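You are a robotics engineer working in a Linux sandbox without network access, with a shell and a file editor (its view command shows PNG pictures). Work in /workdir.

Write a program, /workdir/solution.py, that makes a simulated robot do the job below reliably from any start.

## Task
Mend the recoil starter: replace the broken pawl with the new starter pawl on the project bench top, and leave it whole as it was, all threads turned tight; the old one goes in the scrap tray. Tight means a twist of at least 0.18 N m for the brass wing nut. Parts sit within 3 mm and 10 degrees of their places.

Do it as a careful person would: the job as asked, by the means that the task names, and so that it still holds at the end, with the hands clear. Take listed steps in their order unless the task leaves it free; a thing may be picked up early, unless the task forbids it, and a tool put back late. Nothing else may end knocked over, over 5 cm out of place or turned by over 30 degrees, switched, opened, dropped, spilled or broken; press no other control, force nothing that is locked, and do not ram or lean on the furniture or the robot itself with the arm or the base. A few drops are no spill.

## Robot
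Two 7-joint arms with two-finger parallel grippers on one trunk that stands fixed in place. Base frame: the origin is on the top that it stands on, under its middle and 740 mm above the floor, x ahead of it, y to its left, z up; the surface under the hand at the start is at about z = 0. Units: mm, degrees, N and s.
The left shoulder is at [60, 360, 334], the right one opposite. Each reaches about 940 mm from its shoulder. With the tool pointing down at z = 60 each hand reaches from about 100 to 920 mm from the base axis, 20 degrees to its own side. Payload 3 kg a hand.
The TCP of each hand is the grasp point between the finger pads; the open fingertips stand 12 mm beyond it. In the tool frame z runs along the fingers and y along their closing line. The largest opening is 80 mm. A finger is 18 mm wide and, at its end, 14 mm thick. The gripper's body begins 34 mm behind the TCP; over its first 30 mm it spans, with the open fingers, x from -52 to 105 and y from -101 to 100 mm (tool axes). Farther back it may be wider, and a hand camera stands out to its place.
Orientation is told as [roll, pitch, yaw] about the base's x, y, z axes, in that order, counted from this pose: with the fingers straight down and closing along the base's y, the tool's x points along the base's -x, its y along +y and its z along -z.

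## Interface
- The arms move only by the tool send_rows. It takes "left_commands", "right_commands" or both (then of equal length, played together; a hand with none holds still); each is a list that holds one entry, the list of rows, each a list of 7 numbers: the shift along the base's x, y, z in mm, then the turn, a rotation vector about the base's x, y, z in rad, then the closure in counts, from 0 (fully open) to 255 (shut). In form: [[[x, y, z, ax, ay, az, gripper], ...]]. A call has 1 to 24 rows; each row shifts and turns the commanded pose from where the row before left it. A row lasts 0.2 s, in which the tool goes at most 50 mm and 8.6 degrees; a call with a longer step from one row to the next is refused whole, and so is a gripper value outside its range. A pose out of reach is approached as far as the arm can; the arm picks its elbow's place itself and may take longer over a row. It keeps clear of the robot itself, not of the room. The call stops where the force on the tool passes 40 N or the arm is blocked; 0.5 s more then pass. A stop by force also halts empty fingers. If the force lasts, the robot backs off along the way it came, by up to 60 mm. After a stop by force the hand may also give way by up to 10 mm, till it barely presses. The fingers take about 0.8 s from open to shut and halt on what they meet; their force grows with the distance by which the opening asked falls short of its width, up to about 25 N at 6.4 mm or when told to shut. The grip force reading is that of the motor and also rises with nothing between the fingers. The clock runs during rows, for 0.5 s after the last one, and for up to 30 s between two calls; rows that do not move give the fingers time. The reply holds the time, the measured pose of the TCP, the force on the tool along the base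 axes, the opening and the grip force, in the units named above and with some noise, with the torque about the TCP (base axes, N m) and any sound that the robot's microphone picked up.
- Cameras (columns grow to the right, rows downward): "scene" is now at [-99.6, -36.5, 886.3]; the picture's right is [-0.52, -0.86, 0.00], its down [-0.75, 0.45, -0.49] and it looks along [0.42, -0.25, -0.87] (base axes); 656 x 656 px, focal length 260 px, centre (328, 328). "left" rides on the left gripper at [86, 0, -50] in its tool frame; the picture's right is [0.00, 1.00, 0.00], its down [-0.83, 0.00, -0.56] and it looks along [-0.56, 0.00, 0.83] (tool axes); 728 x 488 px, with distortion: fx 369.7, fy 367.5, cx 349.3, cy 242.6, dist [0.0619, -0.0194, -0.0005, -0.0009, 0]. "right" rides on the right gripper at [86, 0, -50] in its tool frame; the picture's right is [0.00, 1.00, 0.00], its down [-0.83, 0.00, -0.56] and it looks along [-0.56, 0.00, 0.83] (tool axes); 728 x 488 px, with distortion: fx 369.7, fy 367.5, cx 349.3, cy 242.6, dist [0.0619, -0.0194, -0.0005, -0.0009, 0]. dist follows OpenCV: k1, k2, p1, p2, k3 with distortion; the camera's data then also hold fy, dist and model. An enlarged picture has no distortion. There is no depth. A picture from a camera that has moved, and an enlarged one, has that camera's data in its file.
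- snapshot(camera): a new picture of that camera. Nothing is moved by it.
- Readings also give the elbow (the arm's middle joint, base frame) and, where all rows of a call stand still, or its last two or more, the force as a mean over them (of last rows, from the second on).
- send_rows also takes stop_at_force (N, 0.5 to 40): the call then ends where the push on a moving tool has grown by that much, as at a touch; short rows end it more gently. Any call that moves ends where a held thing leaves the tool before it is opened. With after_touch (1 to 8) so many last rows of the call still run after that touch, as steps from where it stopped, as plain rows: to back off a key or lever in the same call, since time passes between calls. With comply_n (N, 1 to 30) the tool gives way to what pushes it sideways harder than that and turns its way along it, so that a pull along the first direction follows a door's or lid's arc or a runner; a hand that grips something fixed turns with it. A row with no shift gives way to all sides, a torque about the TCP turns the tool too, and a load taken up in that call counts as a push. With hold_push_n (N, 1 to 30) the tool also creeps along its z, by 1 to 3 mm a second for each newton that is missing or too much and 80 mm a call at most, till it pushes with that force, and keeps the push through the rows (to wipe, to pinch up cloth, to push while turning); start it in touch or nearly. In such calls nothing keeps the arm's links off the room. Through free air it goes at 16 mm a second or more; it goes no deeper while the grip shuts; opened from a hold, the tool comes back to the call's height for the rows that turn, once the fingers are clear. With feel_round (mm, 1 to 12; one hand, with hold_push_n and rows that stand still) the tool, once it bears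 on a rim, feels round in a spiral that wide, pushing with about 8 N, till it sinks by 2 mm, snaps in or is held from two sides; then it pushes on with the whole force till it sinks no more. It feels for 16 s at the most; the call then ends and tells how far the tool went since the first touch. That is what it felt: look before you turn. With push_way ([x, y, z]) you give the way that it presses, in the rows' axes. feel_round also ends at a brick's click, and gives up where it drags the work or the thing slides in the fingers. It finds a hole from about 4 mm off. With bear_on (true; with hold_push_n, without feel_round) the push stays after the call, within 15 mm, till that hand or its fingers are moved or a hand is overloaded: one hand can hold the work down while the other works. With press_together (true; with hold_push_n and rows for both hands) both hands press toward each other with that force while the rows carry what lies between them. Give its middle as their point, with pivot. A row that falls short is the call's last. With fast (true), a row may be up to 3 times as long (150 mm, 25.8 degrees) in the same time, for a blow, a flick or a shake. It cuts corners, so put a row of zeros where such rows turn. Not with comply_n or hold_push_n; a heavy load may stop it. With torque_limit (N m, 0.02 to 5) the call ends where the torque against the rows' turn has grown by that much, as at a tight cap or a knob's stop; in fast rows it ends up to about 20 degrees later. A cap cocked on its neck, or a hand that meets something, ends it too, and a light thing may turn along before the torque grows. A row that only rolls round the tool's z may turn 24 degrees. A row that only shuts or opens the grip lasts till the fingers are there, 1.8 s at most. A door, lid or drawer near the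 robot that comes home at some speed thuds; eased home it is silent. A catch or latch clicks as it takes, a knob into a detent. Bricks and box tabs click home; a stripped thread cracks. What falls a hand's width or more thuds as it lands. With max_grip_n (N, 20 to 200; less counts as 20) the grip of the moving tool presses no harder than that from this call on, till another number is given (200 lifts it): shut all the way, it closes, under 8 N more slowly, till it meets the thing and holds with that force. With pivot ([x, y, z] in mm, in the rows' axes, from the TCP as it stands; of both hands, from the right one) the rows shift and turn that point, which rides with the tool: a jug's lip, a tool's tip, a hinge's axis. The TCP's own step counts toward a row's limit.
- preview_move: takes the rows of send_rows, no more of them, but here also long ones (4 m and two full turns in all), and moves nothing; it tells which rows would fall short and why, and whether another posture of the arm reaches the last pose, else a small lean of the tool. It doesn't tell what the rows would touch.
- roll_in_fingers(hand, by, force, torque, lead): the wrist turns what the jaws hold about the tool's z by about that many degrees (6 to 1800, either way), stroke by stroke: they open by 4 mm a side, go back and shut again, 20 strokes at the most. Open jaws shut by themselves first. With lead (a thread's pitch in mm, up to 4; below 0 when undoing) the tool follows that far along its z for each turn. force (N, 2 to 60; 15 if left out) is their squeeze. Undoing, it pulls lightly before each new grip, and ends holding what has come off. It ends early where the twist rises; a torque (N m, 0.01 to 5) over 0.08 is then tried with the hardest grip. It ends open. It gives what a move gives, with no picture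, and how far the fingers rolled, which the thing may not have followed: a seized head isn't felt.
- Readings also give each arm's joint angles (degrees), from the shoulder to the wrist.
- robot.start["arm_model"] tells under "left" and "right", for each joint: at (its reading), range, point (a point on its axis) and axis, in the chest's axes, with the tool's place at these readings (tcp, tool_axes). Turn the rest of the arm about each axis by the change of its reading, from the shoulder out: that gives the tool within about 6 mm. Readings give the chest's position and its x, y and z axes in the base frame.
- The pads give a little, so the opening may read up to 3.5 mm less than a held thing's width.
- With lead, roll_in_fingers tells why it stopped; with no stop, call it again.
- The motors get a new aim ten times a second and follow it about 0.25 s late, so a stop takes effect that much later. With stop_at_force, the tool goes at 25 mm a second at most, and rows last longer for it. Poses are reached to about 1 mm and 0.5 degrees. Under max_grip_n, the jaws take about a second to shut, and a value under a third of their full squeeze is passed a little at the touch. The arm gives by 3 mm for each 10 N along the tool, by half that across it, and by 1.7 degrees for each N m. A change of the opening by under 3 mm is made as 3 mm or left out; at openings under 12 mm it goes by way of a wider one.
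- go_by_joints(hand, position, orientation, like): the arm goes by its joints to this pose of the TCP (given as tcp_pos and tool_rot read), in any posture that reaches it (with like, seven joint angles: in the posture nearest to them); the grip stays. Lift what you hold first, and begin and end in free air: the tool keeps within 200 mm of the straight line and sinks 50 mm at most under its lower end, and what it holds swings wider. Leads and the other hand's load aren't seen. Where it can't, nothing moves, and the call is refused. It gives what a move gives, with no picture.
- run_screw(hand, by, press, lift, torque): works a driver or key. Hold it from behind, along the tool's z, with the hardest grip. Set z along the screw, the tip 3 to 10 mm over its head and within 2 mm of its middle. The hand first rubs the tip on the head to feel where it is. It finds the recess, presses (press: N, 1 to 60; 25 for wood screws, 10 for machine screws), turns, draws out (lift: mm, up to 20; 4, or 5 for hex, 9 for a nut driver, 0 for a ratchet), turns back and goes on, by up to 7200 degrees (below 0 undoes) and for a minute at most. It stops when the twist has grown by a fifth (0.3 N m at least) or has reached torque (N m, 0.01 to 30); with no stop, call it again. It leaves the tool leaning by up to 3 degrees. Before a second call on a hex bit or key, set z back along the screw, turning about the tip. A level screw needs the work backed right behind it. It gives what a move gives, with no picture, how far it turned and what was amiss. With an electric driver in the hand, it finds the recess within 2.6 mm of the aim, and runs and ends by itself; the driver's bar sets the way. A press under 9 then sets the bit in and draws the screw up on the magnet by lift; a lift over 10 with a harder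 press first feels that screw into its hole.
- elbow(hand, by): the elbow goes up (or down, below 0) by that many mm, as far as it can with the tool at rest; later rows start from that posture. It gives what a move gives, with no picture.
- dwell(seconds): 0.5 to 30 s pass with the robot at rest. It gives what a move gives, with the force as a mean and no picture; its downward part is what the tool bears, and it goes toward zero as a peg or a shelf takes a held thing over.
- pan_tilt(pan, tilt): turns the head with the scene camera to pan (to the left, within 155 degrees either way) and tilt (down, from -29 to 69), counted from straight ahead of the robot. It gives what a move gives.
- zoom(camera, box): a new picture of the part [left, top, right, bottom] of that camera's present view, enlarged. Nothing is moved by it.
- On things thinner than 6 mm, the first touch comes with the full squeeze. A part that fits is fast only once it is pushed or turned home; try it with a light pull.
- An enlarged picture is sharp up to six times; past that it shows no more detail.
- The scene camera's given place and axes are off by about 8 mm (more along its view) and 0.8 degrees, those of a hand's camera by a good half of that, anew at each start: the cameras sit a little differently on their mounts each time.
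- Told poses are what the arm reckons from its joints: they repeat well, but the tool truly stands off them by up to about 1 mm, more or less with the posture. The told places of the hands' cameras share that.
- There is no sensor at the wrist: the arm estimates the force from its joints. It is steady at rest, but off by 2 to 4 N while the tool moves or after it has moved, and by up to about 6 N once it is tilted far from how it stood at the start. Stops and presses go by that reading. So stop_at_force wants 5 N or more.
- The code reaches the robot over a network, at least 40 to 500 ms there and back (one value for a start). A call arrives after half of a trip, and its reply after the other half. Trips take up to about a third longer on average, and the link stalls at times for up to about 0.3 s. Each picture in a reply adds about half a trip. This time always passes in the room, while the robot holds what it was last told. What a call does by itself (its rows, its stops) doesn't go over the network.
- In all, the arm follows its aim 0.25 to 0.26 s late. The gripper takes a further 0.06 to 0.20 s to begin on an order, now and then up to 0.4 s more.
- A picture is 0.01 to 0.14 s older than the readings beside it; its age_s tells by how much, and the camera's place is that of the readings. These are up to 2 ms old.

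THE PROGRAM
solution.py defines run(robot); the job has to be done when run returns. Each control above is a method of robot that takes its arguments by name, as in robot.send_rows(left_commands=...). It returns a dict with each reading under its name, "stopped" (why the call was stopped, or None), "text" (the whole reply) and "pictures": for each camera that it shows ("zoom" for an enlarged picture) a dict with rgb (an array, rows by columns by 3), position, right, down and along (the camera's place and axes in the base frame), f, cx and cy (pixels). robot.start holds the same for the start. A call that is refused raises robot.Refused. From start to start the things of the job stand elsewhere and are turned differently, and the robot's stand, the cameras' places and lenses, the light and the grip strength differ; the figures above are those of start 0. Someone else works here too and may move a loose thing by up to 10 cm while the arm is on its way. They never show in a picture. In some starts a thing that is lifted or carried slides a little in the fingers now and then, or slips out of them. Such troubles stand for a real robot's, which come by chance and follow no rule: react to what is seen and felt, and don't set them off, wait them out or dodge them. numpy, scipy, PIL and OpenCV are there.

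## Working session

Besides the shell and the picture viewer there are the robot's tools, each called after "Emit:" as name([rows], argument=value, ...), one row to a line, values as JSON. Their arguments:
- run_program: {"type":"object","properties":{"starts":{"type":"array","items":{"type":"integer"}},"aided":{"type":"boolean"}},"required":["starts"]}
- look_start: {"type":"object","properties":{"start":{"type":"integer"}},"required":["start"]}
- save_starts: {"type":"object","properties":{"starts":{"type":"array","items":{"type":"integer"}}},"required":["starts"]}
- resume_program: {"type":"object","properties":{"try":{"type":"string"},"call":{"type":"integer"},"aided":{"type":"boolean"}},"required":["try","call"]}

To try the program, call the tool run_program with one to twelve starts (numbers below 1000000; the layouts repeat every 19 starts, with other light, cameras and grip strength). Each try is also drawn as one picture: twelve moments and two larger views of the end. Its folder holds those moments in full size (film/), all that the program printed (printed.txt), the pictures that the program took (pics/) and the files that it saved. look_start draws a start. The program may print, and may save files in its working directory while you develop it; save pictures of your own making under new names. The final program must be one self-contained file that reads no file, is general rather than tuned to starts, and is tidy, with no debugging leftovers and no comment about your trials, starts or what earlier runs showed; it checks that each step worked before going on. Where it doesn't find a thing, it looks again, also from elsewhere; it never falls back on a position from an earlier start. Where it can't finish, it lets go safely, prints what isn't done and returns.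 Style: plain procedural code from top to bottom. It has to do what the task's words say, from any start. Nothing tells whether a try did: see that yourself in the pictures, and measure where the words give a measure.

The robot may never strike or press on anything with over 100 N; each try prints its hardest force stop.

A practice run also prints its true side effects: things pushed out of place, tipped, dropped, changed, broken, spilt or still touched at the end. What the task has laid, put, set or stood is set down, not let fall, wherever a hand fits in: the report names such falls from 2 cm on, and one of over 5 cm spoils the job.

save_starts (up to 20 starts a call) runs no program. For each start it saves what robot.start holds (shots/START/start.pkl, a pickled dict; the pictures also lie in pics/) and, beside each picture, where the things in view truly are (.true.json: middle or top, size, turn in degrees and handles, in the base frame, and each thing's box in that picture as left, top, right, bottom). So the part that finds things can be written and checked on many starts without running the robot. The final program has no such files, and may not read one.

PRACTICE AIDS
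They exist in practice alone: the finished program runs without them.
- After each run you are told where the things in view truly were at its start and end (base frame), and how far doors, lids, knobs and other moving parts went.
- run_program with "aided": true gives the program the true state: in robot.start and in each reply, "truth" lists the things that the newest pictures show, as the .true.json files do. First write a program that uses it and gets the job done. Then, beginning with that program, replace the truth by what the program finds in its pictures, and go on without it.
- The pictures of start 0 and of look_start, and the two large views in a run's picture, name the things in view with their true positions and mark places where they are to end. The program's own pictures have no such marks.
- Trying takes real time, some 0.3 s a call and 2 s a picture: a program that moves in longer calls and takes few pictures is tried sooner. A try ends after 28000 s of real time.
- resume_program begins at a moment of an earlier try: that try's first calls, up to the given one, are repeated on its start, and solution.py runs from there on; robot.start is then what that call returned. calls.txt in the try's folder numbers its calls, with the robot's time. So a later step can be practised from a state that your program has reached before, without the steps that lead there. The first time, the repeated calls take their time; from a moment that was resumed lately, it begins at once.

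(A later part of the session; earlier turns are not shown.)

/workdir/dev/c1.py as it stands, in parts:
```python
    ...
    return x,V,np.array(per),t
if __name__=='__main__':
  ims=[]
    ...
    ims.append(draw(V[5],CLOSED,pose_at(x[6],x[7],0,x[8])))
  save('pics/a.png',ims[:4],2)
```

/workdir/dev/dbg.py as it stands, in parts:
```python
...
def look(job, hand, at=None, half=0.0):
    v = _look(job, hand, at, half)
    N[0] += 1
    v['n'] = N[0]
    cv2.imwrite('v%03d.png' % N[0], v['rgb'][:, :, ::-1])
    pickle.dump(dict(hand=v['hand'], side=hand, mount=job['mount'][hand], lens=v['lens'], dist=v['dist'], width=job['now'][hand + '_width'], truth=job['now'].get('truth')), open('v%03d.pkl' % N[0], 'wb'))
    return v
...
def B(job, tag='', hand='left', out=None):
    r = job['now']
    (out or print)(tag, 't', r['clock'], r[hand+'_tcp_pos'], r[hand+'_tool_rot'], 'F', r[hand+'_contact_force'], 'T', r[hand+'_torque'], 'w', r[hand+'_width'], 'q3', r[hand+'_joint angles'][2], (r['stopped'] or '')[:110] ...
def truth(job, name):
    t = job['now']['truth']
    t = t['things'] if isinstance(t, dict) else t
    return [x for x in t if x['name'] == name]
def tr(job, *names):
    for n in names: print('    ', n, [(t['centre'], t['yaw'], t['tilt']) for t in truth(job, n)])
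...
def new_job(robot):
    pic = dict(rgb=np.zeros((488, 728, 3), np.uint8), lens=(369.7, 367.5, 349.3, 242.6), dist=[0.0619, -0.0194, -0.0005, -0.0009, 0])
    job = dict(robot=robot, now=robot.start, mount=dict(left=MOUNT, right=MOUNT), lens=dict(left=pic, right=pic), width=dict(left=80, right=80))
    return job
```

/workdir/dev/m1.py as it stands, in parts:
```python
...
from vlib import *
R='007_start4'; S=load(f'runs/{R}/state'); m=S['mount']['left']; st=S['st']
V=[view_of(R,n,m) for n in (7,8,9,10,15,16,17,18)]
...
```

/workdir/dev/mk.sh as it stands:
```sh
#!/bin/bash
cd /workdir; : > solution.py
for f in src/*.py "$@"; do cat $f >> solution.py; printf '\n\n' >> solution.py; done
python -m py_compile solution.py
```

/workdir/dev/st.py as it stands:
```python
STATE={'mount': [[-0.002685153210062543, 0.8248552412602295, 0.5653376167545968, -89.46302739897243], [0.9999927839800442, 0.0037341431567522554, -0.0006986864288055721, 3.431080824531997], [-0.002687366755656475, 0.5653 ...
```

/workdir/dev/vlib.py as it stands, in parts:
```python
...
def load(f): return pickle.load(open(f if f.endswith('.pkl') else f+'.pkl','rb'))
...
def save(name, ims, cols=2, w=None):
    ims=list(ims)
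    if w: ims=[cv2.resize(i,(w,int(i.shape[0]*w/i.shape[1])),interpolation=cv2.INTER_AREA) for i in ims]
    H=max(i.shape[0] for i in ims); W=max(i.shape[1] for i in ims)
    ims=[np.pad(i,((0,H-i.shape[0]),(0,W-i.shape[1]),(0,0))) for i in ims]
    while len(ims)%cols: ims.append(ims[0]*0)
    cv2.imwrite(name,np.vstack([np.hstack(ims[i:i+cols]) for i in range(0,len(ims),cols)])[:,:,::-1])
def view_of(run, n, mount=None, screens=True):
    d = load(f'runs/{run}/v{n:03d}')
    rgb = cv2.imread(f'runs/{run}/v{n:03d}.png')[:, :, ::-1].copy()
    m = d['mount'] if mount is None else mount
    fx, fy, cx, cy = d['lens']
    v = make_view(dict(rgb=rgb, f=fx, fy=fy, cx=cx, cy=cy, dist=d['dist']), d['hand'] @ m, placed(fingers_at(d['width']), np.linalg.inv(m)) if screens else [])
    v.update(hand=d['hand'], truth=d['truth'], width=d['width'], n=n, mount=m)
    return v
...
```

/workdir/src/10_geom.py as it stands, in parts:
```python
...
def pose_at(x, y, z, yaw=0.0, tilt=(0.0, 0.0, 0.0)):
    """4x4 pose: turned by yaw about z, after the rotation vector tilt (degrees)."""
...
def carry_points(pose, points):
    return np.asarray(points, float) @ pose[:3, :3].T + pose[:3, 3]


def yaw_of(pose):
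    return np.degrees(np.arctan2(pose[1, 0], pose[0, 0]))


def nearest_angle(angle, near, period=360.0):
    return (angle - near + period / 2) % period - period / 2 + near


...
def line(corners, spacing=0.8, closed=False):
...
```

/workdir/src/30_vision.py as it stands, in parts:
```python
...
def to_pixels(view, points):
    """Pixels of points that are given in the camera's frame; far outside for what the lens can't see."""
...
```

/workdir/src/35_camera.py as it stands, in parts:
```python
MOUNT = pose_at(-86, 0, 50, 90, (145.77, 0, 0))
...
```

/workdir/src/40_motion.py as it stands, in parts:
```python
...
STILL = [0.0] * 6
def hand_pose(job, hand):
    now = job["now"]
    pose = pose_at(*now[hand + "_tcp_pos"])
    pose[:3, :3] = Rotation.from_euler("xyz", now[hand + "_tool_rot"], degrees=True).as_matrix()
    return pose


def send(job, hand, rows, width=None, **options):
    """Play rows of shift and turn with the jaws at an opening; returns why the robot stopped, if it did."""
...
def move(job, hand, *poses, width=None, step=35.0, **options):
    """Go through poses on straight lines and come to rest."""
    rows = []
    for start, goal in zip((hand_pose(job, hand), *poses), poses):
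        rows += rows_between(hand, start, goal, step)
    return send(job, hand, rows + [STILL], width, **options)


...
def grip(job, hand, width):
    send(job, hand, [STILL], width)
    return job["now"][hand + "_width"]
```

Emit:
resume_program(try="008_start4", call=278, aided=true)

```text
start 4: the program ran to its end; ended at 571 s after 37 calls; force stops 0; side effects: starter nut is still touched; picture: runs/010_start4/film.png
truly, at the start (base frame, mm): recoil starter middle [385.0, -194.0, 44.0], turned -42.0 degrees; starter pawl middle [345.0, -158.0, 55.0], turned 138.0 degrees; guide plate middle [368.0, -179.0, 68.0], turned -42.0 degrees; starter pawl middle [185.0, -107.0, 18.0], turned -35.0 degrees; brass wing nut middle [368.0, -179.0, 83.0], turned -42.0 degrees; broken pawl middle [389.0, -203.0, 55.0], turned -42.0 degrees; scrap tray inside top [486.0, -448.0, 4.0], turned -41.0 degrees; scrap tray middle [486.0, -448.0, 15.0], turned -41.0 degrees; leaflet middle [677.0, -175.0, 133.0], turned -42.0 degrees; parts board middle [182.0, -112.0, 6.0], turned -35.0 degrees
truly, at the end (base frame, mm): recoil starter middle [384.0, -193.0, 44.0], turned -42.0 degrees; starter pawl middle [345.0, -158.0, 55.0], turned 138.0 degrees; guide plate middle [368.0, -179.0, 68.0], turned -89.0 degrees; starter pawl middle [391.0, -199.0, 55.0], turned -42.0 degrees; brass wing nut middle [368.0, -178.0, 88.0], turned -166.0 degrees; broken pawl middle [319.0, 40.0, 6.0], turned -43.0 degrees; scrap tray inside top [486.0, -448.0, 4.0], turned -41.0 degrees; parts board middle [182.0, -112.0, 6.0], turned -35.0 degrees; leaflet middle [677.0, -175.0, 133.0], turned -42.0 degrees; scrap tray middle [486.0, -448.0, 15.0], turned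 -41.0 degrees
 t 504.9 [368.1, -178.1, 96.1] [-0.1, 0.1, 15.3] F [1.6, 0.0, -1.6] T [0.09, 0.06, 0.2] w 17.1 q3 12.3 
0 [368.0, -178.1, 95.4] -164.7 [-0.2, 1.4, -2.4] [0.16, 0.03, 0.05, 0.26, 0.15, 0.17] 90.0 14.0 -42.0 None
1 [368.0, -178.1, 93.9] -165.3 [-0.2, 0.5, -1.7] [-0.09, -0.02, -0.03, 0.02, 0.07, 0.07] 89.0 -165.0 -42.0 None
2 [367.9, -178.2, 92.6] -165.5 [-4.5, 2.2, 1.1] [0.13, -0.04, 0.01, -0.01, 0.07, 0.07] 88.0 15.0 -42.0 None
3 [367.1, -178.8, 93.9] -166.0 [-1.5, -0.2, 0.0] [-0.01, 0.13, 0.11, -0.04, 0.07, 0.01] 88.0 -166.0 -42.0 stopped in row 2 (left hand): the arm was blocked (forearm on something outside); the commanded pose is now the measured one
```

```bash
cd /workdir; grep -E "^(back|turned)" runs/004_start4/printed.txt | sed -E 's/.*g [0-9.]+ //' | cut -c1-60 | head -30; cat > dev/e8.py <<'EOF'
def Q(job, tag): r = job['now']; print(tag, np.array(r['left_joint angles']).round().astype(int), np.array(r['left_elbow']).round().astype(int), r['left_tcp_pos'], r['stopped'] or '')
def run(robot):
    job = new_job(robot); L = 'left'
    job['mount'] = dict(left=np.array(STATE['mount']), right=MOUNT); st = np.array(STATE['st']); job['width'][L] = 0
    send(job, L, [STILL]*3); Q(job, 'begin')
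    for k in range(5):
        s = send(job, L, [[0, 0, -0.625 / 8, 0, 0, -np.radians(22.5)]] * 8); Q(job, 'cw')
        grip(job, L, 46)
        if k < 2: send(job, L, [[0, 0, 0, 0, 0, np.radians(22.5)]] * 8); Q(job, 'back22')
        else: move(job, L, pose_at(368.2, -178.1, 95.4 - 0.625 * k, 15)); Q(job, 'back7')
        if k >= 3:
            for j in range(2): job['now'] = robot.elbow(hand=L, by=60); Q(job, 'elbow'); print(job['now']['text'].split('\n')[-1])
        grip(job, L, 0)
EOF
dev/mk.sh dev/dbg.py dev/st.py dev/e8.py
```

```text
[29.0, 38.0, 32.7, 109.9, -31.1, 41.3, -141.9] None
[59.8, 32.2, 0.4, 111.5, 0.3, 36.1, 18.0] None
[29.3, 37.6, 32.3, 110.1, -30.9, 41.0, -142.1] None
[60.0, 32.0, 0.1, 111.5, 0.6, 36.4, 17.5] None
[28.8, 37.8, 32.9, 110.1, -31.2, 41.0, -142.1] None
[59.3, 31.9, 0.9, 111.7, -0.1, 36.1, 18.1] None
[29.3, 37.5, 32.3, 110.0, -30.5, 41.2, -142.1] None
[60.1, 31.9, 0.1, 111.5, 0.7, 36.6, 17.5] None
[28.4, 37.7, 33.3, 110.1, -31.4, 41.3, -142.0] None
[59.1, 31.7, 1.0, 111.6, -0.2, 36.5, 18.3] None
[28.7, 37.4, 33.0, 110.1, -30.8, 41.5, -142.2] None
[59.5, 31.7, 0.7, 111.5, 0.1, 36.8, 17.9] None
[29.4, 36.9, 32.2, 110.3, -30.0, 41.0, -142.8] None
[60.0, 31.5, 0.2, 111.6, 0.2, 36.8, 17.8] None
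[28.3, 37.4, 33.4, 110.0, -30.8, 41.7, -142.3] None
[58.9, 31.5, 1.3, 111.5, -0.7, 37.0, 18.4] None
[28.4, 37.1, 33.2, 110.4, -30.7, 41.3, -142.4] None
[59.1, 31.4, 1.0, 111.6, -0.3, 37.0, 18.3] None
[28.7, 36.8, 32.9, 110.4, -30.3, 41.3, -142.5] None
[59.3, 31.2, 0.9, 111.7, -0.2, 37.0, 18.0] None
[29.2, 36.7, 32.5, 110.3, -29.6, 41.5, -143.0] None
[60.0, 31.2, 0.1, 111.7, 0.4, 37.0, 17.8] None
[28.2, 36.9, 33.5, 110.3, -30.3, 41.7, -142.6] None
[58.8, 31.0, 1.4, 111.7, -0.6, 37.2, 18.6] None
```

Emit:
resume_program(try="008_start4", call=278, aided=true)

```text
start 4: the program ran to its end; ended at 566 s after 28 calls; force stops 0; side effects: starter nut is still touched; picture: runs/011_start4/film.png
truly, at the start (base frame, mm): recoil starter middle [385.0, -194.0, 44.0], turned -42.0 degrees; starter pawl middle [345.0, -158.0, 55.0], turned 138.0 degrees; guide plate middle [368.0, -179.0, 68.0], turned -42.0 degrees; starter pawl middle [185.0, -107.0, 18.0], turned -35.0 degrees; brass wing nut middle [368.0, -179.0, 83.0], turned -42.0 degrees; broken pawl middle [389.0, -203.0, 55.0], turned -42.0 degrees; scrap tray inside top [486.0, -448.0, 4.0], turned -41.0 degrees; scrap tray middle [486.0, -448.0, 15.0], turned -41.0 degrees; leaflet middle [677.0, -175.0, 133.0], turned -42.0 degrees; parts board middle [182.0, -112.0, 6.0], turned -35.0 degrees
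truly, at the end (base frame, mm): recoil starter middle [384.0, -193.0, 44.0], turned -42.0 degrees; starter pawl middle [345.0, -157.0, 55.0], turned 138.0 degrees; guide plate middle [368.0, -178.0, 68.0], turned -90.0 degrees; starter pawl middle [391.0, -198.0, 55.0], turned -42.0 degrees; brass wing nut middle [368.0, -178.0, 87.0], turned 12.0 degrees; broken pawl middle [319.0, 40.0, 6.0], turned -43.0 degrees; scrap tray inside top [486.0, -448.0, 4.0], turned -41.0 degrees; parts board middle [182.0, -112.0, 6.0], turned -35.0 degrees; leaflet middle [677.0, -175.0, 133.0], turned -42.0 degrees; scrap tray middle [486.0, -448.0, 15.0], turned -41.0 degrees
begin [ 48  32  12 112 -11  37  82] [204 172 559] [368.1, -178.1, 96.1] 
cw [ 20  42  43 109 -40  45 -79] [282 220 529] [368.0, -178.1, 95.5] 
back22 [ 49  32  12 112 -10  37  82] [203 171 558] [368.7, -178.0, 95.3] 
cw [ 19  42  44 109 -41  46 -79] [284 221 527] [367.3, -178.1, 94.2] 
back22 [ 48  32  12 111 -10  37  82] [205 171 557] [368.5, -178.5, 94.4] 
cw [ 20  42  43 109 -41  45 -79] [282 220 528] [367.5, -178.1, 93.9] 
back7 [ 49  32  11 111 -10  37  82] [203 169 557] [368.2, -178.3, 93.4] 
cw [ 19  43  44 109 -42  45 -80] [285 222 526] [367.6, -178.1, 92.4] 
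back7 [ 50  32  10 112  -9  37  82] [201 168 558] [368.5, -178.1, 92.7] 
elbow [ 50  32  10 112  -9  37  82] [201 168 557] [368.4, -178.1, 92.7] 
stops so far: 1
elbow [ 50  32  10 112  -9  37  82] [201 168 557] [368.4, -178.1, 92.7] 
stops so far: 1
cw [ 20  42  43 109 -40  45 -79] [283 220 527] [367.1, -178.2, 91.9] 
back7 [ 49  33  11 111 -10  37  82] [204 168 556] [368.9, -178.2, 91.8] 
elbow [ 49  33  11 111 -10  37  82] [204 168 556] [368.9, -178.2, 91.7] 
stops so far: 1
elbow [ 49  33  11 111 -10  37  82] [204 168 556] [368.9, -178.2, 91.7] 
stops so far: 1
```

View /workdir/runs/010_start4/film.png

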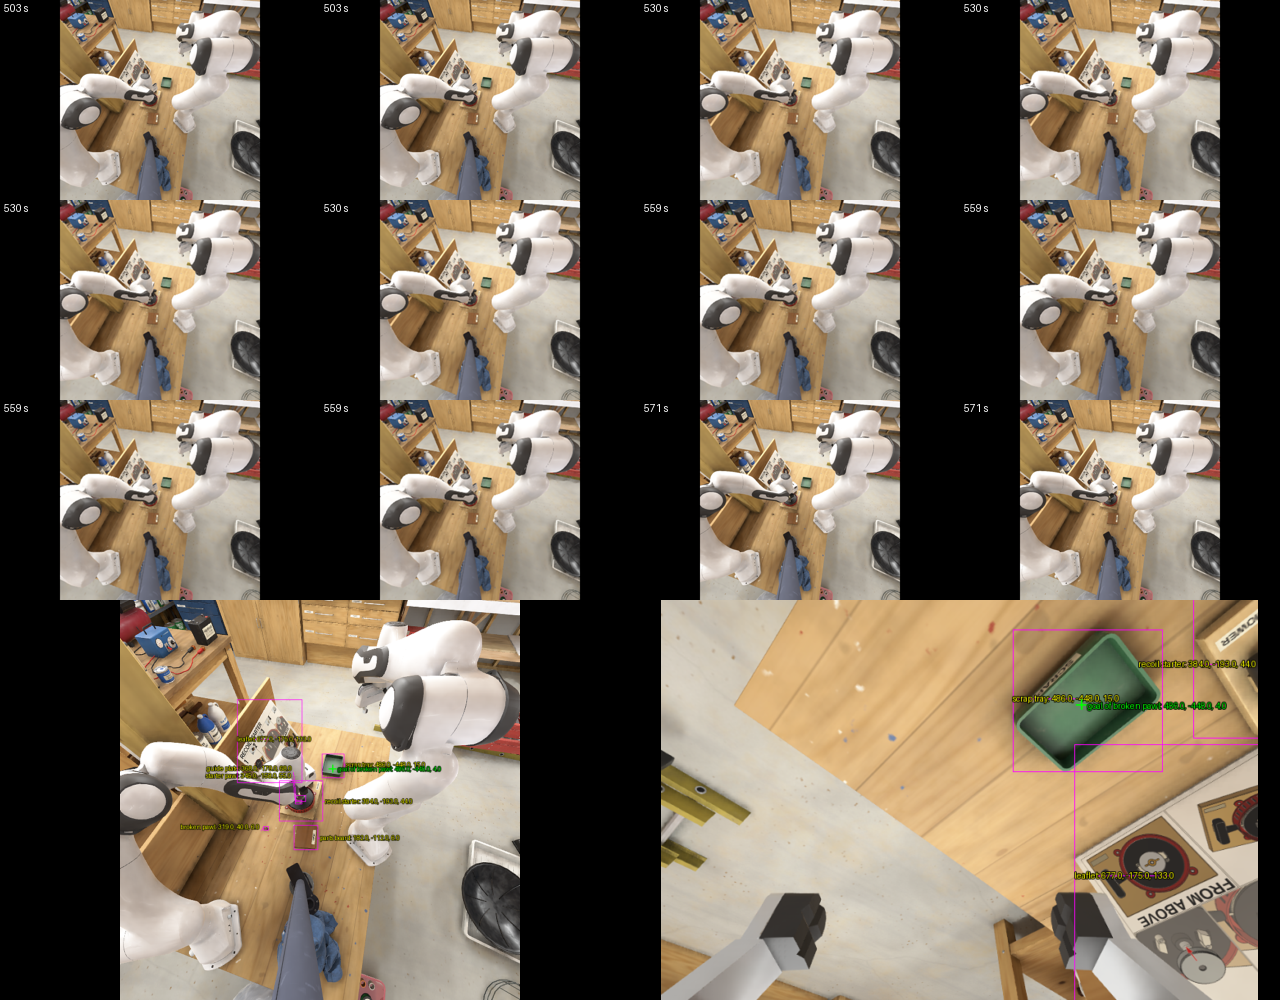

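```bash
cd /workdir; cat > dev/e8.py <<'EOF'
def Q(job, tag): r = job['now']; print(tag, np.array(r['left_joint angles']).round().astype(int), np.array(r['left_elbow']).round().astype(int), r['left_tcp_pos'], r['stopped'] or '')
def run(robot):
    job = new_job(robot); L = 'left'
    job['mount'] = dict(left=np.array(STATE['mount']), right=MOUNT); st = np.array(STATE['st']); job['width'][L] = 0
    send(job, L, [STILL]*3)
    grip(job, L, 46); move(job, L, pose_at(368.2, -178.1, 140, 15)); Q(job, 'before')
    r = job['now']; q = np.array(r['left_joint angles']); q = q + (-8 - q[2]) * np.array([-1, 0, 1, 0, -1, 0, 0.6])
    job['now'] = robot.go_by_joints(hand=L, position=r['left_tcp_pos'], orientation=r['left_tool_rot'], like=list(q)); Q(job, 'after')
    move(job, L, pose_at(368.2, -178.1, 92, 15)); grip(job, L, 0)
    for k in range(5, 16):
        T = []
        for j in range(6 if k > 9 else 1):
            s = send(job, L, [[0, 0, -0.625 / 12, 0, 0, -np.radians(15)]] * (2 if k > 9 else 12), torque_limit=0.4); r = job['now']
            T.append(r['left_torque'][2])
            if s or truth(job, 'recoil starter')[0]['yaw'] != -42: s = s or 'turned'; break
        n = truth(job, 'brass wing nut')[0]
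        print(k, r['left_tcp_pos'], r['left_tool_rot'][2], r['left_contact_force'], T, n['centre'][2], n['yaw'], truth(job, 'recoil starter')[0]['yaw'], r['left_joint angles'][2], s)
        if s: break
        grip(job, L, 46)
        move(job, L, pose_at(368.2, -178.1, 94.9 - 0.625 * k, 15)); grip(job, L, 0)
EOF
dev/mk.sh dev/dbg.py dev/st.py dev/e8.py; tail -1 runs/011_start4/calls.txt
```

```text
306 565.4 s send_rows
```

Emit:
resume_program(try="011_start4", call=306, aided=true)

```text
start 4: the program ran to its end; ended at 620 s after 22 calls; force stops 0; side effects: starter nut is still touched; picture: runs/012_start4/film.png
truly, at the start (base frame, mm): recoil starter middle [385.0, -194.0, 44.0], turned -42.0 degrees; starter pawl middle [345.0, -158.0, 55.0], turned 138.0 degrees; guide plate middle [368.0, -179.0, 68.0], turned -42.0 degrees; starter pawl middle [185.0, -107.0, 18.0], turned -35.0 degrees; brass wing nut middle [368.0, -179.0, 83.0], turned -42.0 degrees; broken pawl middle [389.0, -203.0, 55.0], turned -42.0 degrees; scrap tray inside top [486.0, -448.0, 4.0], turned -41.0 degrees; scrap tray middle [486.0, -448.0, 15.0], turned -41.0 degrees; leaflet middle [677.0, -175.0, 133.0], turned -42.0 degrees; parts board middle [182.0, -112.0, 6.0], turned -35.0 degrees
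truly, at the end (base frame, mm): recoil starter middle [384.0, -192.0, 44.0], turned -42.0 degrees; starter pawl middle [345.0, -157.0, 55.0], turned 138.0 degrees; guide plate middle [368.0, -178.0, 68.0], turned -90.0 degrees; starter pawl middle [391.0, -198.0, 55.0], turned -42.0 degrees; brass wing nut middle [368.0, -178.0, 85.0], turned 154.0 degrees; broken pawl middle [319.0, 40.0, 6.0], turned -43.0 degrees; scrap tray inside top [486.0, -448.0, 4.0], turned -41.0 degrees; parts board middle [182.0, -112.0, 6.0], turned -35.0 degrees; leaflet middle [677.0, -175.0, 133.0], turned -42.0 degrees; scrap tray middle [486.0, -448.0, 15.0], turned -41.0 degrees
before [ 49  27  12 112  -8  42  81] [189 186 578] [367.7, -177.6, 140.2] 
after [ 69  27  -9 112   6  42  71] [149 164 579] [367.7, -177.9, 140.3] 
5 [367.2, -178.1, 90.9] -165.5 [-0.8, -0.9, -1.3] [0.13] 86.0 -168.0 -42.0 26.0 None
6 [367.4, -178.0, 90.2] -165.2 [-2.5, 2.4, 4.4] [0.21] 86.0 12.0 -42.0 26.0 None
7 [367.8, -177.7, 88.3] -165.0 [-1.7, -0.4, 0.9] [-0.02] 85.0 -169.0 -42.0 26.4 None
8 [368.2, -177.9, 90.1] -21.6 [1.2, -2.0, -0.7] [0.11] 85.0 154.0 -42.0 -0.4 stopped in row 3 (left hand): the torque grew by the amount asked; the commanded pose is now the measured one
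```

```bash
cd /workdir; cat > dev/e8.py <<'EOF'
def run(robot):
    job = new_job(robot); L = 'left'
    job['mount'] = dict(left=np.array(STATE['mount']), right=MOUNT); st = np.array(STATE['st']); job['width'][L] = 0
    send(job, L, [STILL]*3); B(job)
    done = 0
    for k in range(8, 16):
        T = []
        while nearest_angle(yaw_of(hand_pose(job, L)), -100) > -160:
            s = send(job, L, [[0, 0, -0.625 / 24, 0, 0, -np.radians(7.5)]] * 2); r = job['now']
            T.append(r['left_torque'][2]); n = truth(job, 'brass wing nut')[0]
            slip = nearest_angle(n['yaw'] - r['left_tool_rot'][2], 0, 180)
            if s or truth(job, 'recoil starter')[0]['yaw'] != -42 or abs(slip) > 6: done = 1; break
        print(k, r['left_tcp_pos'], r['left_tool_rot'][2], r['left_contact_force'], T, n['centre'][2], n['yaw'], truth(job, 'recoil starter')[0]['yaw'], r['left_joint angles'][2], s)
        if done: break
        grip(job, L, 46)
        move(job, L, pose_at(368.2, -178.1, 94.9 - 0.625 * k, 15)); grip(job, L, 0)
    for j in range(4):
        send(job, L, [[0, 0, 0, 0, 0, -np.radians(3)]]); B(job); tr(job, 'brass wing nut', 'recoil starter')
    print(job['now']['text'][-300:])
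EOF
dev/mk.sh dev/dbg.py dev/st.py dev/e8.py; tail -1 runs/012_start4/calls.txt
```

```text
328 619.8 s send_rows
```

Emit:
resume_program(try="012_start4", call=328, aided=true)

```text
start 4: the program ran to its end; ended at 654 s after 20 calls; force stops 0; side effects: starter nut is still touched; picture: runs/013_start4/film.png
truly, at the start (base frame, mm): recoil starter middle [385.0, -194.0, 44.0], turned -42.0 degrees; starter pawl middle [345.0, -158.0, 55.0], turned 138.0 degrees; guide plate middle [368.0, -179.0, 68.0], turned -42.0 degrees; starter pawl middle [185.0, -107.0, 18.0], turned -35.0 degrees; brass wing nut middle [368.0, -179.0, 83.0], turned -42.0 degrees; broken pawl middle [389.0, -203.0, 55.0], turned -42.0 degrees; scrap tray inside top [486.0, -448.0, 4.0], turned -41.0 degrees; scrap tray middle [486.0, -448.0, 15.0], turned -41.0 degrees; leaflet middle [677.0, -175.0, 133.0], turned -42.0 degrees; parts board middle [182.0, -112.0, 6.0], turned -35.0 degrees
truly, at the end (base frame, mm): recoil starter middle [384.0, -192.0, 44.0], turned -42.0 degrees; starter pawl middle [345.0, -157.0, 55.0], turned 138.0 degrees; guide plate middle [368.0, -178.0, 68.0], turned -90.0 degrees; starter pawl middle [391.0, -198.0, 55.0], turned -42.0 degrees; brass wing nut middle [368.0, -177.0, 85.0], turned -23.0 degrees; broken pawl middle [319.0, 40.0, 6.0], turned -43.0 degrees; scrap tray inside top [486.0, -448.0, 4.0], turned -41.0 degrees; parts board middle [182.0, -112.0, 6.0], turned -35.0 degrees; leaflet middle [677.0, -175.0, 133.0], turned -42.0 degrees; scrap tray middle [486.0, -448.0, 15.0], turned -41.0 degrees
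 t 621.4 [368.2, -177.9, 90.3] [0.3, -0.1, -21.6] F [1.2, -1.9, -0.6] T [0.25, 0.05, 0.1] w 17.1 q3 -0.4 
8 [367.4, -177.8, 89.7] -171.8 [-1.2, 1.9, -0.8] [0.03, 0.11, -0.06, 0.14, 0.03, 0.08, 0.03, -0.09, 0.02, 0.03] 85.0 4.0 -42.0 28.0 None
9 [368.4, -177.8, 89.6] 0.1 [-0.6, -0.9, -0.8] [0.0] 85.0 -11.0 -42.0 -4.3 None
 t 649.2 [368.4, -177.8, 89.6] [0.0, -0.1, -2.9] F [0.9, -1.5, -1.4] T [0.21, -0.14, -0.02] w 16.7 q3 -3.7 
     brass wing nut [([368.0, -178.0, 85.0], -14.0, 0)]
     recoil starter [([384.0, -192.0, 44.0], -42.0, 0)]
 t 650.4 [368.4, -177.8, 89.6] [0.0, -0.1, -5.9] F [0.0, 0.4, -0.2] T [0.14, -0.05, 0.12] w 16.7 q3 -3.1 
     brass wing nut [([368.0, -178.0, 85.0], -17.0, 0)]
     recoil starter [([384.0, -192.0, 44.0], -42.0, 0)]
 t 652.3 [368.4, -177.9, 89.6] [-0.1, -0.1, -8.9] F [0.1, 0.1, -0.2] T [0.1, 0.07, 0.07] w 16.7 q3 -2.5 
     brass wing nut [([368.0, -178.0, 85.0], -20.0, 0)]
     recoil starter [([384.0, -192.0, 44.0], -42.0, 0)]
 t 653.5 [368.4, -177.8, 89.6] [0.0, -0.1, -12.0] F [0.2, 0.2, -3.8] T [0.06, -0.11, 0.04] w 16.7 q3 -1.9 
     brass wing nut [([368.0, -177.0, 85.0], -23.0, 0)]
     recoil starter [([384.0, -192.0, 44.0], -42.0, 0)]
lbow: [53.1, -375.0, 659.8]
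left joints allow a turn about the tool's z of: [290.0, -100.0]
chest position: [-0.1, -0.2, 334.0]
chest axes: [[1.0, 0.0, -0.0001], [0.0, 1.0, 0.0001], [0.0001, -0.0001, 1.0]]
head pan, tilt: [-29.2, 60.8]
hardest press of base, trunk or arm so far: 42 N
stops so far: 1
```

```bash
cd /workdir; cat > dev/e8.py <<'EOF'
def run(robot):
    job = new_job(robot); L = 'left'
    job['mount'] = dict(left=np.array(STATE['mount']), right=MOUNT); st = np.array(STATE['st']); job['width'][L] = 0
    send(job, L, [STILL]*3); B(job)
    done = 0
    for k in range(9, 16):
        T = []
        s0 = truth(job, 'brass wing nut')[0]['yaw'] - job['now']['left_tool_rot'][2]
        while nearest_angle(yaw_of(hand_pose(job, L)), -100) > -160:
            s = send(job, L, [[0, 0, -0.625 / 24, 0, 0, -np.radians(7.5)]] * 2); r = job['now']
            T.append(r['left_torque'][2]); n = truth(job, 'brass wing nut')[0]
            slip = nearest_angle(n['yaw'] - r['left_tool_rot'][2] - s0, 0, 180)
            if s or truth(job, 'recoil starter')[0]['yaw'] != -42 or abs(slip) > 6: done = 1; break
        print(k, r['left_tcp_pos'], r['left_tool_rot'][2], r['left_contact_force'], T, n['centre'][2], n['yaw'], truth(job, 'recoil starter')[0]['yaw'], r['left_joint angles'][2], s)
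        if done: break
        grip(job, L, 46)
        move(job, L, pose_at(368.2, -178.1, 94.9 - 0.625 * k, nearest_angle(n['yaw'], 15, 180))); grip(job, L, 0)
    for j in range(4):
        send(job, L, [[0, 0, 0, 0, 0, -np.radians(3)]]); B(job); tr(job, 'brass wing nut', 'recoil starter')
EOF
dev/mk.sh dev/dbg.py dev/st.py dev/e8.py; tail -1 runs/013_start4/calls.txt
```

```text
348 653.5 s send_rows
```

Emit:
resume_program(try="013_start4", call=348, aided=true)

```text
start 4: the program ran to its end; ended at 674 s after 15 calls; force stops 0; side effects: starter nut is still touched; picture: runs/014_start4/film.png
truly, at the start (base frame, mm): recoil starter middle [385.0, -194.0, 44.0], turned -42.0 degrees; starter pawl middle [345.0, -158.0, 55.0], turned 138.0 degrees; guide plate middle [368.0, -179.0, 68.0], turned -42.0 degrees; starter pawl middle [185.0, -107.0, 18.0], turned -35.0 degrees; brass wing nut middle [368.0, -179.0, 83.0], turned -42.0 degrees; broken pawl middle [389.0, -203.0, 55.0], turned -42.0 degrees; scrap tray inside top [486.0, -448.0, 4.0], turned -41.0 degrees; scrap tray middle [486.0, -448.0, 15.0], turned -41.0 degrees; leaflet middle [677.0, -175.0, 133.0], turned -42.0 degrees; parts board middle [182.0, -112.0, 6.0], turned -35.0 degrees
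truly, at the end (base frame, mm): recoil starter middle [385.0, -192.0, 44.0], turned -43.0 degrees; starter pawl middle [346.0, -156.0, 55.0], turned 137.0 degrees; guide plate middle [369.0, -178.0, 68.0], turned -90.0 degrees; starter pawl middle [391.0, -198.0, 55.0], turned -43.0 degrees; brass wing nut middle [369.0, -177.0, 84.0], turned 174.0 degrees; broken pawl middle [319.0, 40.0, 6.0], turned -43.0 degrees; scrap tray inside top [486.0, -448.0, 4.0], turned -41.0 degrees; parts board middle [182.0, -112.0, 6.0], turned -35.0 degrees; leaflet middle [677.0, -175.0, 133.0], turned -42.0 degrees; scrap tray middle [486.0, -448.0, 15.0], turned -41.0 degrees
 t 655.1 [368.5, -177.8, 89.8] [0.0, -0.1, -12.0] F [-0.4, 0.4, -4.1] T [0.06, -0.08, 0.09] w 16.7 q3 -1.9 
9 [367.8, -177.7, 89.4] -161.6 [0.3, -1.9, -4.6] [0.12, -0.03, 0.02, 0.05, 0.25, 0.1, 0.01, 0.1, 0.1, 0.1] 84.0 -174.0 -43.0 25.9 None
 t 670.0 [367.8, -177.7, 89.4] [0.0, 0.1, -165.0] F [1.2, -0.7, -1.9] T [0.15, -0.06, 0.1] w 16.7 q3 26.5 
     brass wing nut [([369.0, -177.0, 84.0], -177.0, 0)]
     recoil starter [([385.0, -192.0, 44.0], -43.0, 0)]
 t 671.2 [367.8, -177.6, 89.4] [0.0, 0.1, -167.6] F [0.8, -0.5, -0.9] T [0.27, 0.09, 0.08] w 16.7 q3 27.0 
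     brass wing nut [([369.0, -177.0, 84.0], -180.0, 0)]
     recoil starter [([385.0, -192.0, 44.0], -43.0, 0)]
 t 672.3 [367.8, -177.4, 89.4] [0.0, 0.1, -170.8] F [1.7, -2.1, -2.3] T [0.29, 0.14, 0.03] w 16.7 q3 27.6 
     brass wing nut [([369.0, -177.0, 84.0], 177.0, 0)]
     recoil starter [([385.0, -192.0, 44.0], -43.0, 0)]
 t 673.5 [368.1, -177.3, 89.4] [0.0, 0.1, -174.0] F [1.8, -0.9, -4.2] T [0.23, 0.2, 0.1] w 16.7 q3 28.3 
     brass wing nut [([369.0, -177.0, 84.0], 174.0, 0)]
     recoil starter [([385.0, -192.0, 44.0], -43.0, 0)]
```

```bash
cd /workdir; cat > dev/e8.py <<'EOF'
def run(robot):
    job = new_job(robot); L = 'left'
    job['mount'] = dict(left=np.array(STATE['mount']), right=MOUNT); st = np.array(STATE['st']); job['width'][L] = 0
    send(job, L, [STILL]*3); B(job)
    done = 0
    for k in range(10, 16):
        T = []
        n = truth(job, 'brass wing nut')[0]
        grip(job, L, 46)
        move(job, L, pose_at(368.5, -177.6, 88.5, nearest_angle(n['yaw'], 0, 180))); grip(job, L, 0)
        s0 = truth(job, 'brass wing nut')[0]['yaw'] - job['now']['left_tool_rot'][2]; y0 = truth(job, 'recoil starter')[0]['yaw']
        while nearest_angle(yaw_of(hand_pose(job, L)), -100) > -170:
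            s = send(job, L, [[0, 0, -0.625 / 24, 0, 0, -np.radians(7.5)]] * 2); r = job['now']
            T.append(r['left_torque'][2]); n = truth(job, 'brass wing nut')[0]
            slip = nearest_angle(n['yaw'] - r['left_tool_rot'][2] - s0, 0, 180)
            if s or abs(truth(job, 'recoil starter')[0]['yaw'] - y0) > 1 or abs(slip) > 4: done = 1; break
        print(k, r['left_tcp_pos'], r['left_tool_rot'][2], r['left_contact_force'], T, n['centre'][2], n['yaw'], truth(job, 'recoil starter')[0]['yaw'], r['left_joint angles'][2], s)
        if done: break
    for j in range(5):
        send(job, L, [[0, 0, 0, 0, 0, -np.radians(3)]]); B(job); tr(job, 'brass wing nut', 'recoil starter')
EOF
dev/mk.sh dev/dbg.py dev/st.py dev/e8.py; tail -1 runs/014_start4/calls.txt
```

```text
363 673.5 s send_rows
```

Emit:
resume_program(try="014_start4", call=363, aided=true)

```text
start 4: the program ran to its end; ended at 744 s after 41 calls; force stops 0; side effects: starter nut is still touched; picture: runs/015_start4/film.png
truly, at the start (base frame, mm): recoil starter middle [385.0, -194.0, 44.0], turned -42.0 degrees; starter pawl middle [345.0, -158.0, 55.0], turned 138.0 degrees; guide plate middle [368.0, -179.0, 68.0], turned -42.0 degrees; starter pawl middle [185.0, -107.0, 18.0], turned -35.0 degrees; brass wing nut middle [368.0, -179.0, 83.0], turned -42.0 degrees; broken pawl middle [389.0, -203.0, 55.0], turned -42.0 degrees; scrap tray inside top [486.0, -448.0, 4.0], turned -41.0 degrees; scrap tray middle [486.0, -448.0, 15.0], turned -41.0 degrees; leaflet middle [677.0, -175.0, 133.0], turned -42.0 degrees; parts board middle [182.0, -112.0, 6.0], turned -35.0 degrees
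truly, at the end (base frame, mm): recoil starter middle [385.0, -192.0, 44.0], turned -43.0 degrees; starter pawl middle [346.0, -156.0, 55.0], turned 137.0 degrees; guide plate middle [369.0, -178.0, 68.0], turned -90.0 degrees; brass wing nut middle [369.0, -177.0, 83.0], turned 178.0 degrees; broken pawl middle [319.0, 40.0, 6.0], turned -43.0 degrees; scrap tray inside top [486.0, -448.0, 4.0], turned -41.0 degrees; parts board middle [182.0, -112.0, 6.0], turned -35.0 degrees; leaflet middle [677.0, -175.0, 133.0], turned -42.0 degrees; scrap tray middle [486.0, -448.0, 15.0], turned -41.0 degrees
 t 675.1 [368.1, -177.3, 89.4] [0.0, 0.0, -173.9] F [1.9, -0.9, -3.8] T [0.27, 0.15, 0.11] w 16.7 q3 28.2 
10 [369.2, -177.2, 87.0] -170.9 [2.9, 1.6, -1.6] [-0.11, 0.08, 0.1, -0.04, 0.01, -0.05, 0.13, 0.03, 0.05, -0.14, 0.12] 83.0 9.0 -43.0 27.5 None
11 [368.6, -177.4, 87.0] -171.2 [0.0, 4.0, -0.7] [0.2, 0.09, 0.12, 0.03, 0.22, 0.14, 0.14, 0.16, -0.01, 0.12, 0.11, 0.14] 83.0 -171.0 -43.0 27.5 None
12 [367.7, -177.3, 87.7] -5.8 [-0.3, 0.6, -1.2] [-0.07] 83.0 -175.0 -43.0 -3.1 None
 t 739.0 [368.1, -177.4, 87.7] [-0.1, -0.1, -8.5] F [-2.4, 2.2, -0.3] T [-0.02, 0.11, 0.06] w 16.7 q3 -2.5 
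     brass wing nut [([369.0, -177.0, 83.0], -175.0, 0)]
     recoil starter [([385.0, -192.0, 44.0], -43.0, 0)]
 t 740.2 [368.2, -177.3, 87.7] [-0.1, -0.1, -11.5] F [0.3, 0.4, -0.7] T [0.0, 0.16, 0.19] w 16.7 q3 -1.9 
     brass wing nut [([369.0, -177.0, 83.0], -177.0, 0)]
     recoil starter [([385.0, -192.0, 44.0], -43.0, 0)]
 t 741.4 [368.2, -177.3, 87.7] [-0.1, -0.1, -14.4] F [-0.3, -1.5, -0.8] T [0.07, -0.12, 0.2] w 16.7 q3 -1.3 
     brass wing nut [([369.0, -177.0, 83.0], -179.0, 0)]
     recoil starter [([385.0, -192.0, 44.0], -43.0, 0)]
 t 742.6 [368.2, -177.3, 87.7] [-0.1, -0.4, -17.6] F [-0.4, -0.8, -0.2] T [0.1, -0.06, 0.35] w 16.7 q3 -0.8 
     brass wing nut [([369.0, -177.0, 83.0], 180.0, 0)]
     recoil starter [([385.0, -192.0, 44.0], -43.0, 0)]
 t 743.8 [368.1, -177.3, 87.7] [0.0, -0.4, -20.2] F [-0.4, -0.3, -0.2] T [0.05, -0.09, 0.32] w 16.7 q3 -0.3 
     brass wing nut [([369.0, -177.0, 83.0], 178.0, 0)]
     recoil starter [([385.0, -192.0, 44.0], -43.0, 0)]
```

```bash
cd /workdir; cat > dev/e8.py <<'EOF'
def run(robot):
    job = new_job(robot); L = 'left'
    job['mount'] = dict(left=np.array(STATE['mount']), right=MOUNT); st = np.array(STATE['st']); job['width'][L] = 0
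    send(job, L, [STILL]*3); B(job)
    def line_():
        r = job['now']; print(r['left_tool_rot'][2], r['left_tcp_pos'], r['left_contact_force'], r['left_torque'][2], r['left_width'], truth(job, 'brass wing nut')[0]['yaw'], truth(job, 'recoil starter')[0]['yaw'], r['text'].split('stops so far')[1][4:])
    for j in range(16):
        send(job, L, [[0, 0, 0, 0, 0, -np.radians(4)]]); line_()
        if truth(job, 'recoil starter')[0]['yaw'] < -50: break
    look(job, L, hand_pose(job, L)[:3, 3] - (0, 0, 8), 24)
    for j in range(3):
        send(job, L, [STILL] * 3); line_()
    grip(job, L, 46); line_()
    send(job, L, [STILL] * 3); line_()
EOF
dev/mk.sh dev/dbg.py dev/st.py dev/e8.py; tail -1 runs/015_start4/calls.txt
```

```text
404 743.8 s send_rows
```

Emit:
resume_program(try="015_start4", call=404, aided=true)

```text
start 4: the program ran to its end; ended at 773 s after 23 calls; force stops 0; side effects: none; picture: runs/016_start4/film.png
truly, at the start (base frame, mm): recoil starter middle [385.0, -194.0, 44.0], turned -42.0 degrees; starter pawl middle [345.0, -158.0, 55.0], turned 138.0 degrees; guide plate middle [368.0, -179.0, 68.0], turned -42.0 degrees; starter pawl middle [185.0, -107.0, 18.0], turned -35.0 degrees; brass wing nut middle [368.0, -179.0, 83.0], turned -42.0 degrees; broken pawl middle [389.0, -203.0, 55.0], turned -42.0 degrees; scrap tray inside top [486.0, -448.0, 4.0], turned -41.0 degrees; scrap tray middle [486.0, -448.0, 15.0], turned -41.0 degrees; leaflet middle [677.0, -175.0, 133.0], turned -42.0 degrees; parts board middle [182.0, -112.0, 6.0], turned -35.0 degrees
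truly, at the end (base frame, mm): recoil starter middle [381.0, -195.0, 44.0], turned -53.0 degrees; starter pawl middle [350.0, -152.0, 55.0], turned 127.0 degrees; guide plate middle [368.0, -178.0, 68.0], turned -101.0 degrees; starter pawl middle [386.0, -202.0, 55.0], turned -53.0 degrees; brass wing nut middle [368.0, -177.0, 83.0], turned 133.0 degrees; broken pawl middle [319.0, 40.0, 6.0], turned -43.0 degrees; scrap tray inside top [486.0, -448.0, 4.0], turned -41.0 degrees; parts board middle [182.0, -112.0, 6.0], turned -35.0 degrees; leaflet middle [677.0, -175.0, 133.0], turned -42.0 degrees; scrap tray middle [486.0, -448.0, 15.0], turned -41.0 degrees
 t 745.3 [368.1, -177.4, 87.8] [-0.1, -0.4, -20.5] F [-0.3, 0.0, -0.1] T [0.04, -0.06, 0.23] w 16.7 q3 -0.2 
-24.4 [368.1, -177.3, 87.8] [-0.4, -1.6, -1.1] 0.23 16.7 176.0 -43.0 
-28.3 [368.2, -177.3, 87.7] [-0.4, 3.2, 1.3] 0.19 17.1 176.0 -43.0 
-32.3 [368.1, -177.2, 87.7] [-0.3, 2.5, -0.6] 0.29 17.1 176.0 -43.0 
-36.5 [368.2, -177.2, 87.7] [-0.7, 2.2, 0.3] 0.11 17.1 176.0 -43.0 
-40.4 [368.3, -177.4, 87.7] [0.3, 4.4, 0.5] 0.31 17.5 175.0 -43.0 
-44.0 [368.3, -177.3, 87.7] [-0.4, 3.7, 0.0] 0.59 17.5 172.0 -43.0 
-48.0 [368.3, -177.3, 87.7] [0.0, 4.2, 1.3] 0.58 17.5 168.0 -43.0 
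-52.1 [368.4, -177.4, 87.7] [-1.3, 4.1, -1.3] 0.47 17.5 164.0 -43.0 
-55.8 [368.4, -177.4, 87.7] [-1.3, 5.5, 0.9] 0.56 17.5 161.0 -43.0 
-59.6 [368.3, -177.5, 87.7] [-1.1, 4.9, -0.9] 0.76 17.5 158.0 -43.0 
-63.3 [368.3, -177.4, 87.6] [0.3, -1.6, 0.1] 1.0 17.5 154.0 -43.0 
-67.4 [368.0, -177.4, 87.6] [0.8, 2.7, -0.5] 0.69 17.5 150.0 -44.0 
-71.4 [368.4, -177.1, 87.7] [-2.1, 4.9, 4.1] 0.73 17.9 146.0 -46.0 
-75.3 [368.1, -177.6, 87.7] [0.1, 0.8, -0.3] 0.85 17.9 143.0 -48.0 
-79.1 [367.9, -177.2, 87.7] [-2.4, 1.9, 0.2] 0.88 17.9 139.0 -50.0 
-83.3 [368.5, -177.6, 87.7] [1.1, -1.0, -1.1] 0.94 17.9 135.0 -53.0 
-83.8 [368.1, -177.2, 87.8] [-0.7, 1.3, -1.1] 0.64 17.5 134.0 -53.0 
-83.9 [368.1, -177.2, 87.8] [-3.1, 3.8, 1.3] 0.51 17.5 133.0 -53.0 
-83.9 [368.1, -177.2, 87.8] [-0.9, 0.9, -0.6] 0.62 17.5 133.0 -53.0 
-84.9 [368.2, -177.6, 88.0] [1.5, 0.3, -1.1] 0.05 46.4 133.0 -53.0 
-84.9 [368.1, -177.6, 87.9] [1.4, 0.3, -1.1] 0.04 46.4 133.0 -53.0
```

```bash
cd /workdir; cat > dev/m2.py <<'EOF'
import sys; sys.path.insert(0,'dev')
from vlib import *
R='007_start4'; S=load(f'runs/{R}/state'); m=S['mount']['left']; st=S['st']@pose_at(0,0,0,-0.45)
def rect(v,P,z,span=150,k=2.4):
    xs=np.arange(-span,span,1/k); X,Y=np.meshgrid(xs,-xs)
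    px=to_pixels(v,carry_points(np.linalg.inv(v['frame'])@P,np.c_[X.ravel(),Y.ravel(),0*X.ravel()+z])).reshape(*X.shape,2).astype(np.float32)
    im=cv2.remap(v['rgb'],px[...,0],px[...,1],cv2.INTER_LINEAR)
    for t in range(-140,141,20):
        u=int((t+span)*k); cv2.line(im,(u,0),(u,8),(0,0,255)); cv2.putText(im,str(t),(u-12,20),0,.35,(0,0,255)); w=int((span-t)*k); cv2.line(im,(0,w),(8,w),(0,0,255)); cv2.putText(im,str(t),(10,w+4),0,.35,(0,0,255))
    return im
if __name__=='__main__':
    V=[view_of(R,n,m) for n in (1,3,4,6)]
    save('pics/a.png',[rect(v,st,15) for v in V],2)
EOF
python dev/m2.py
```

```text
(no output)
```

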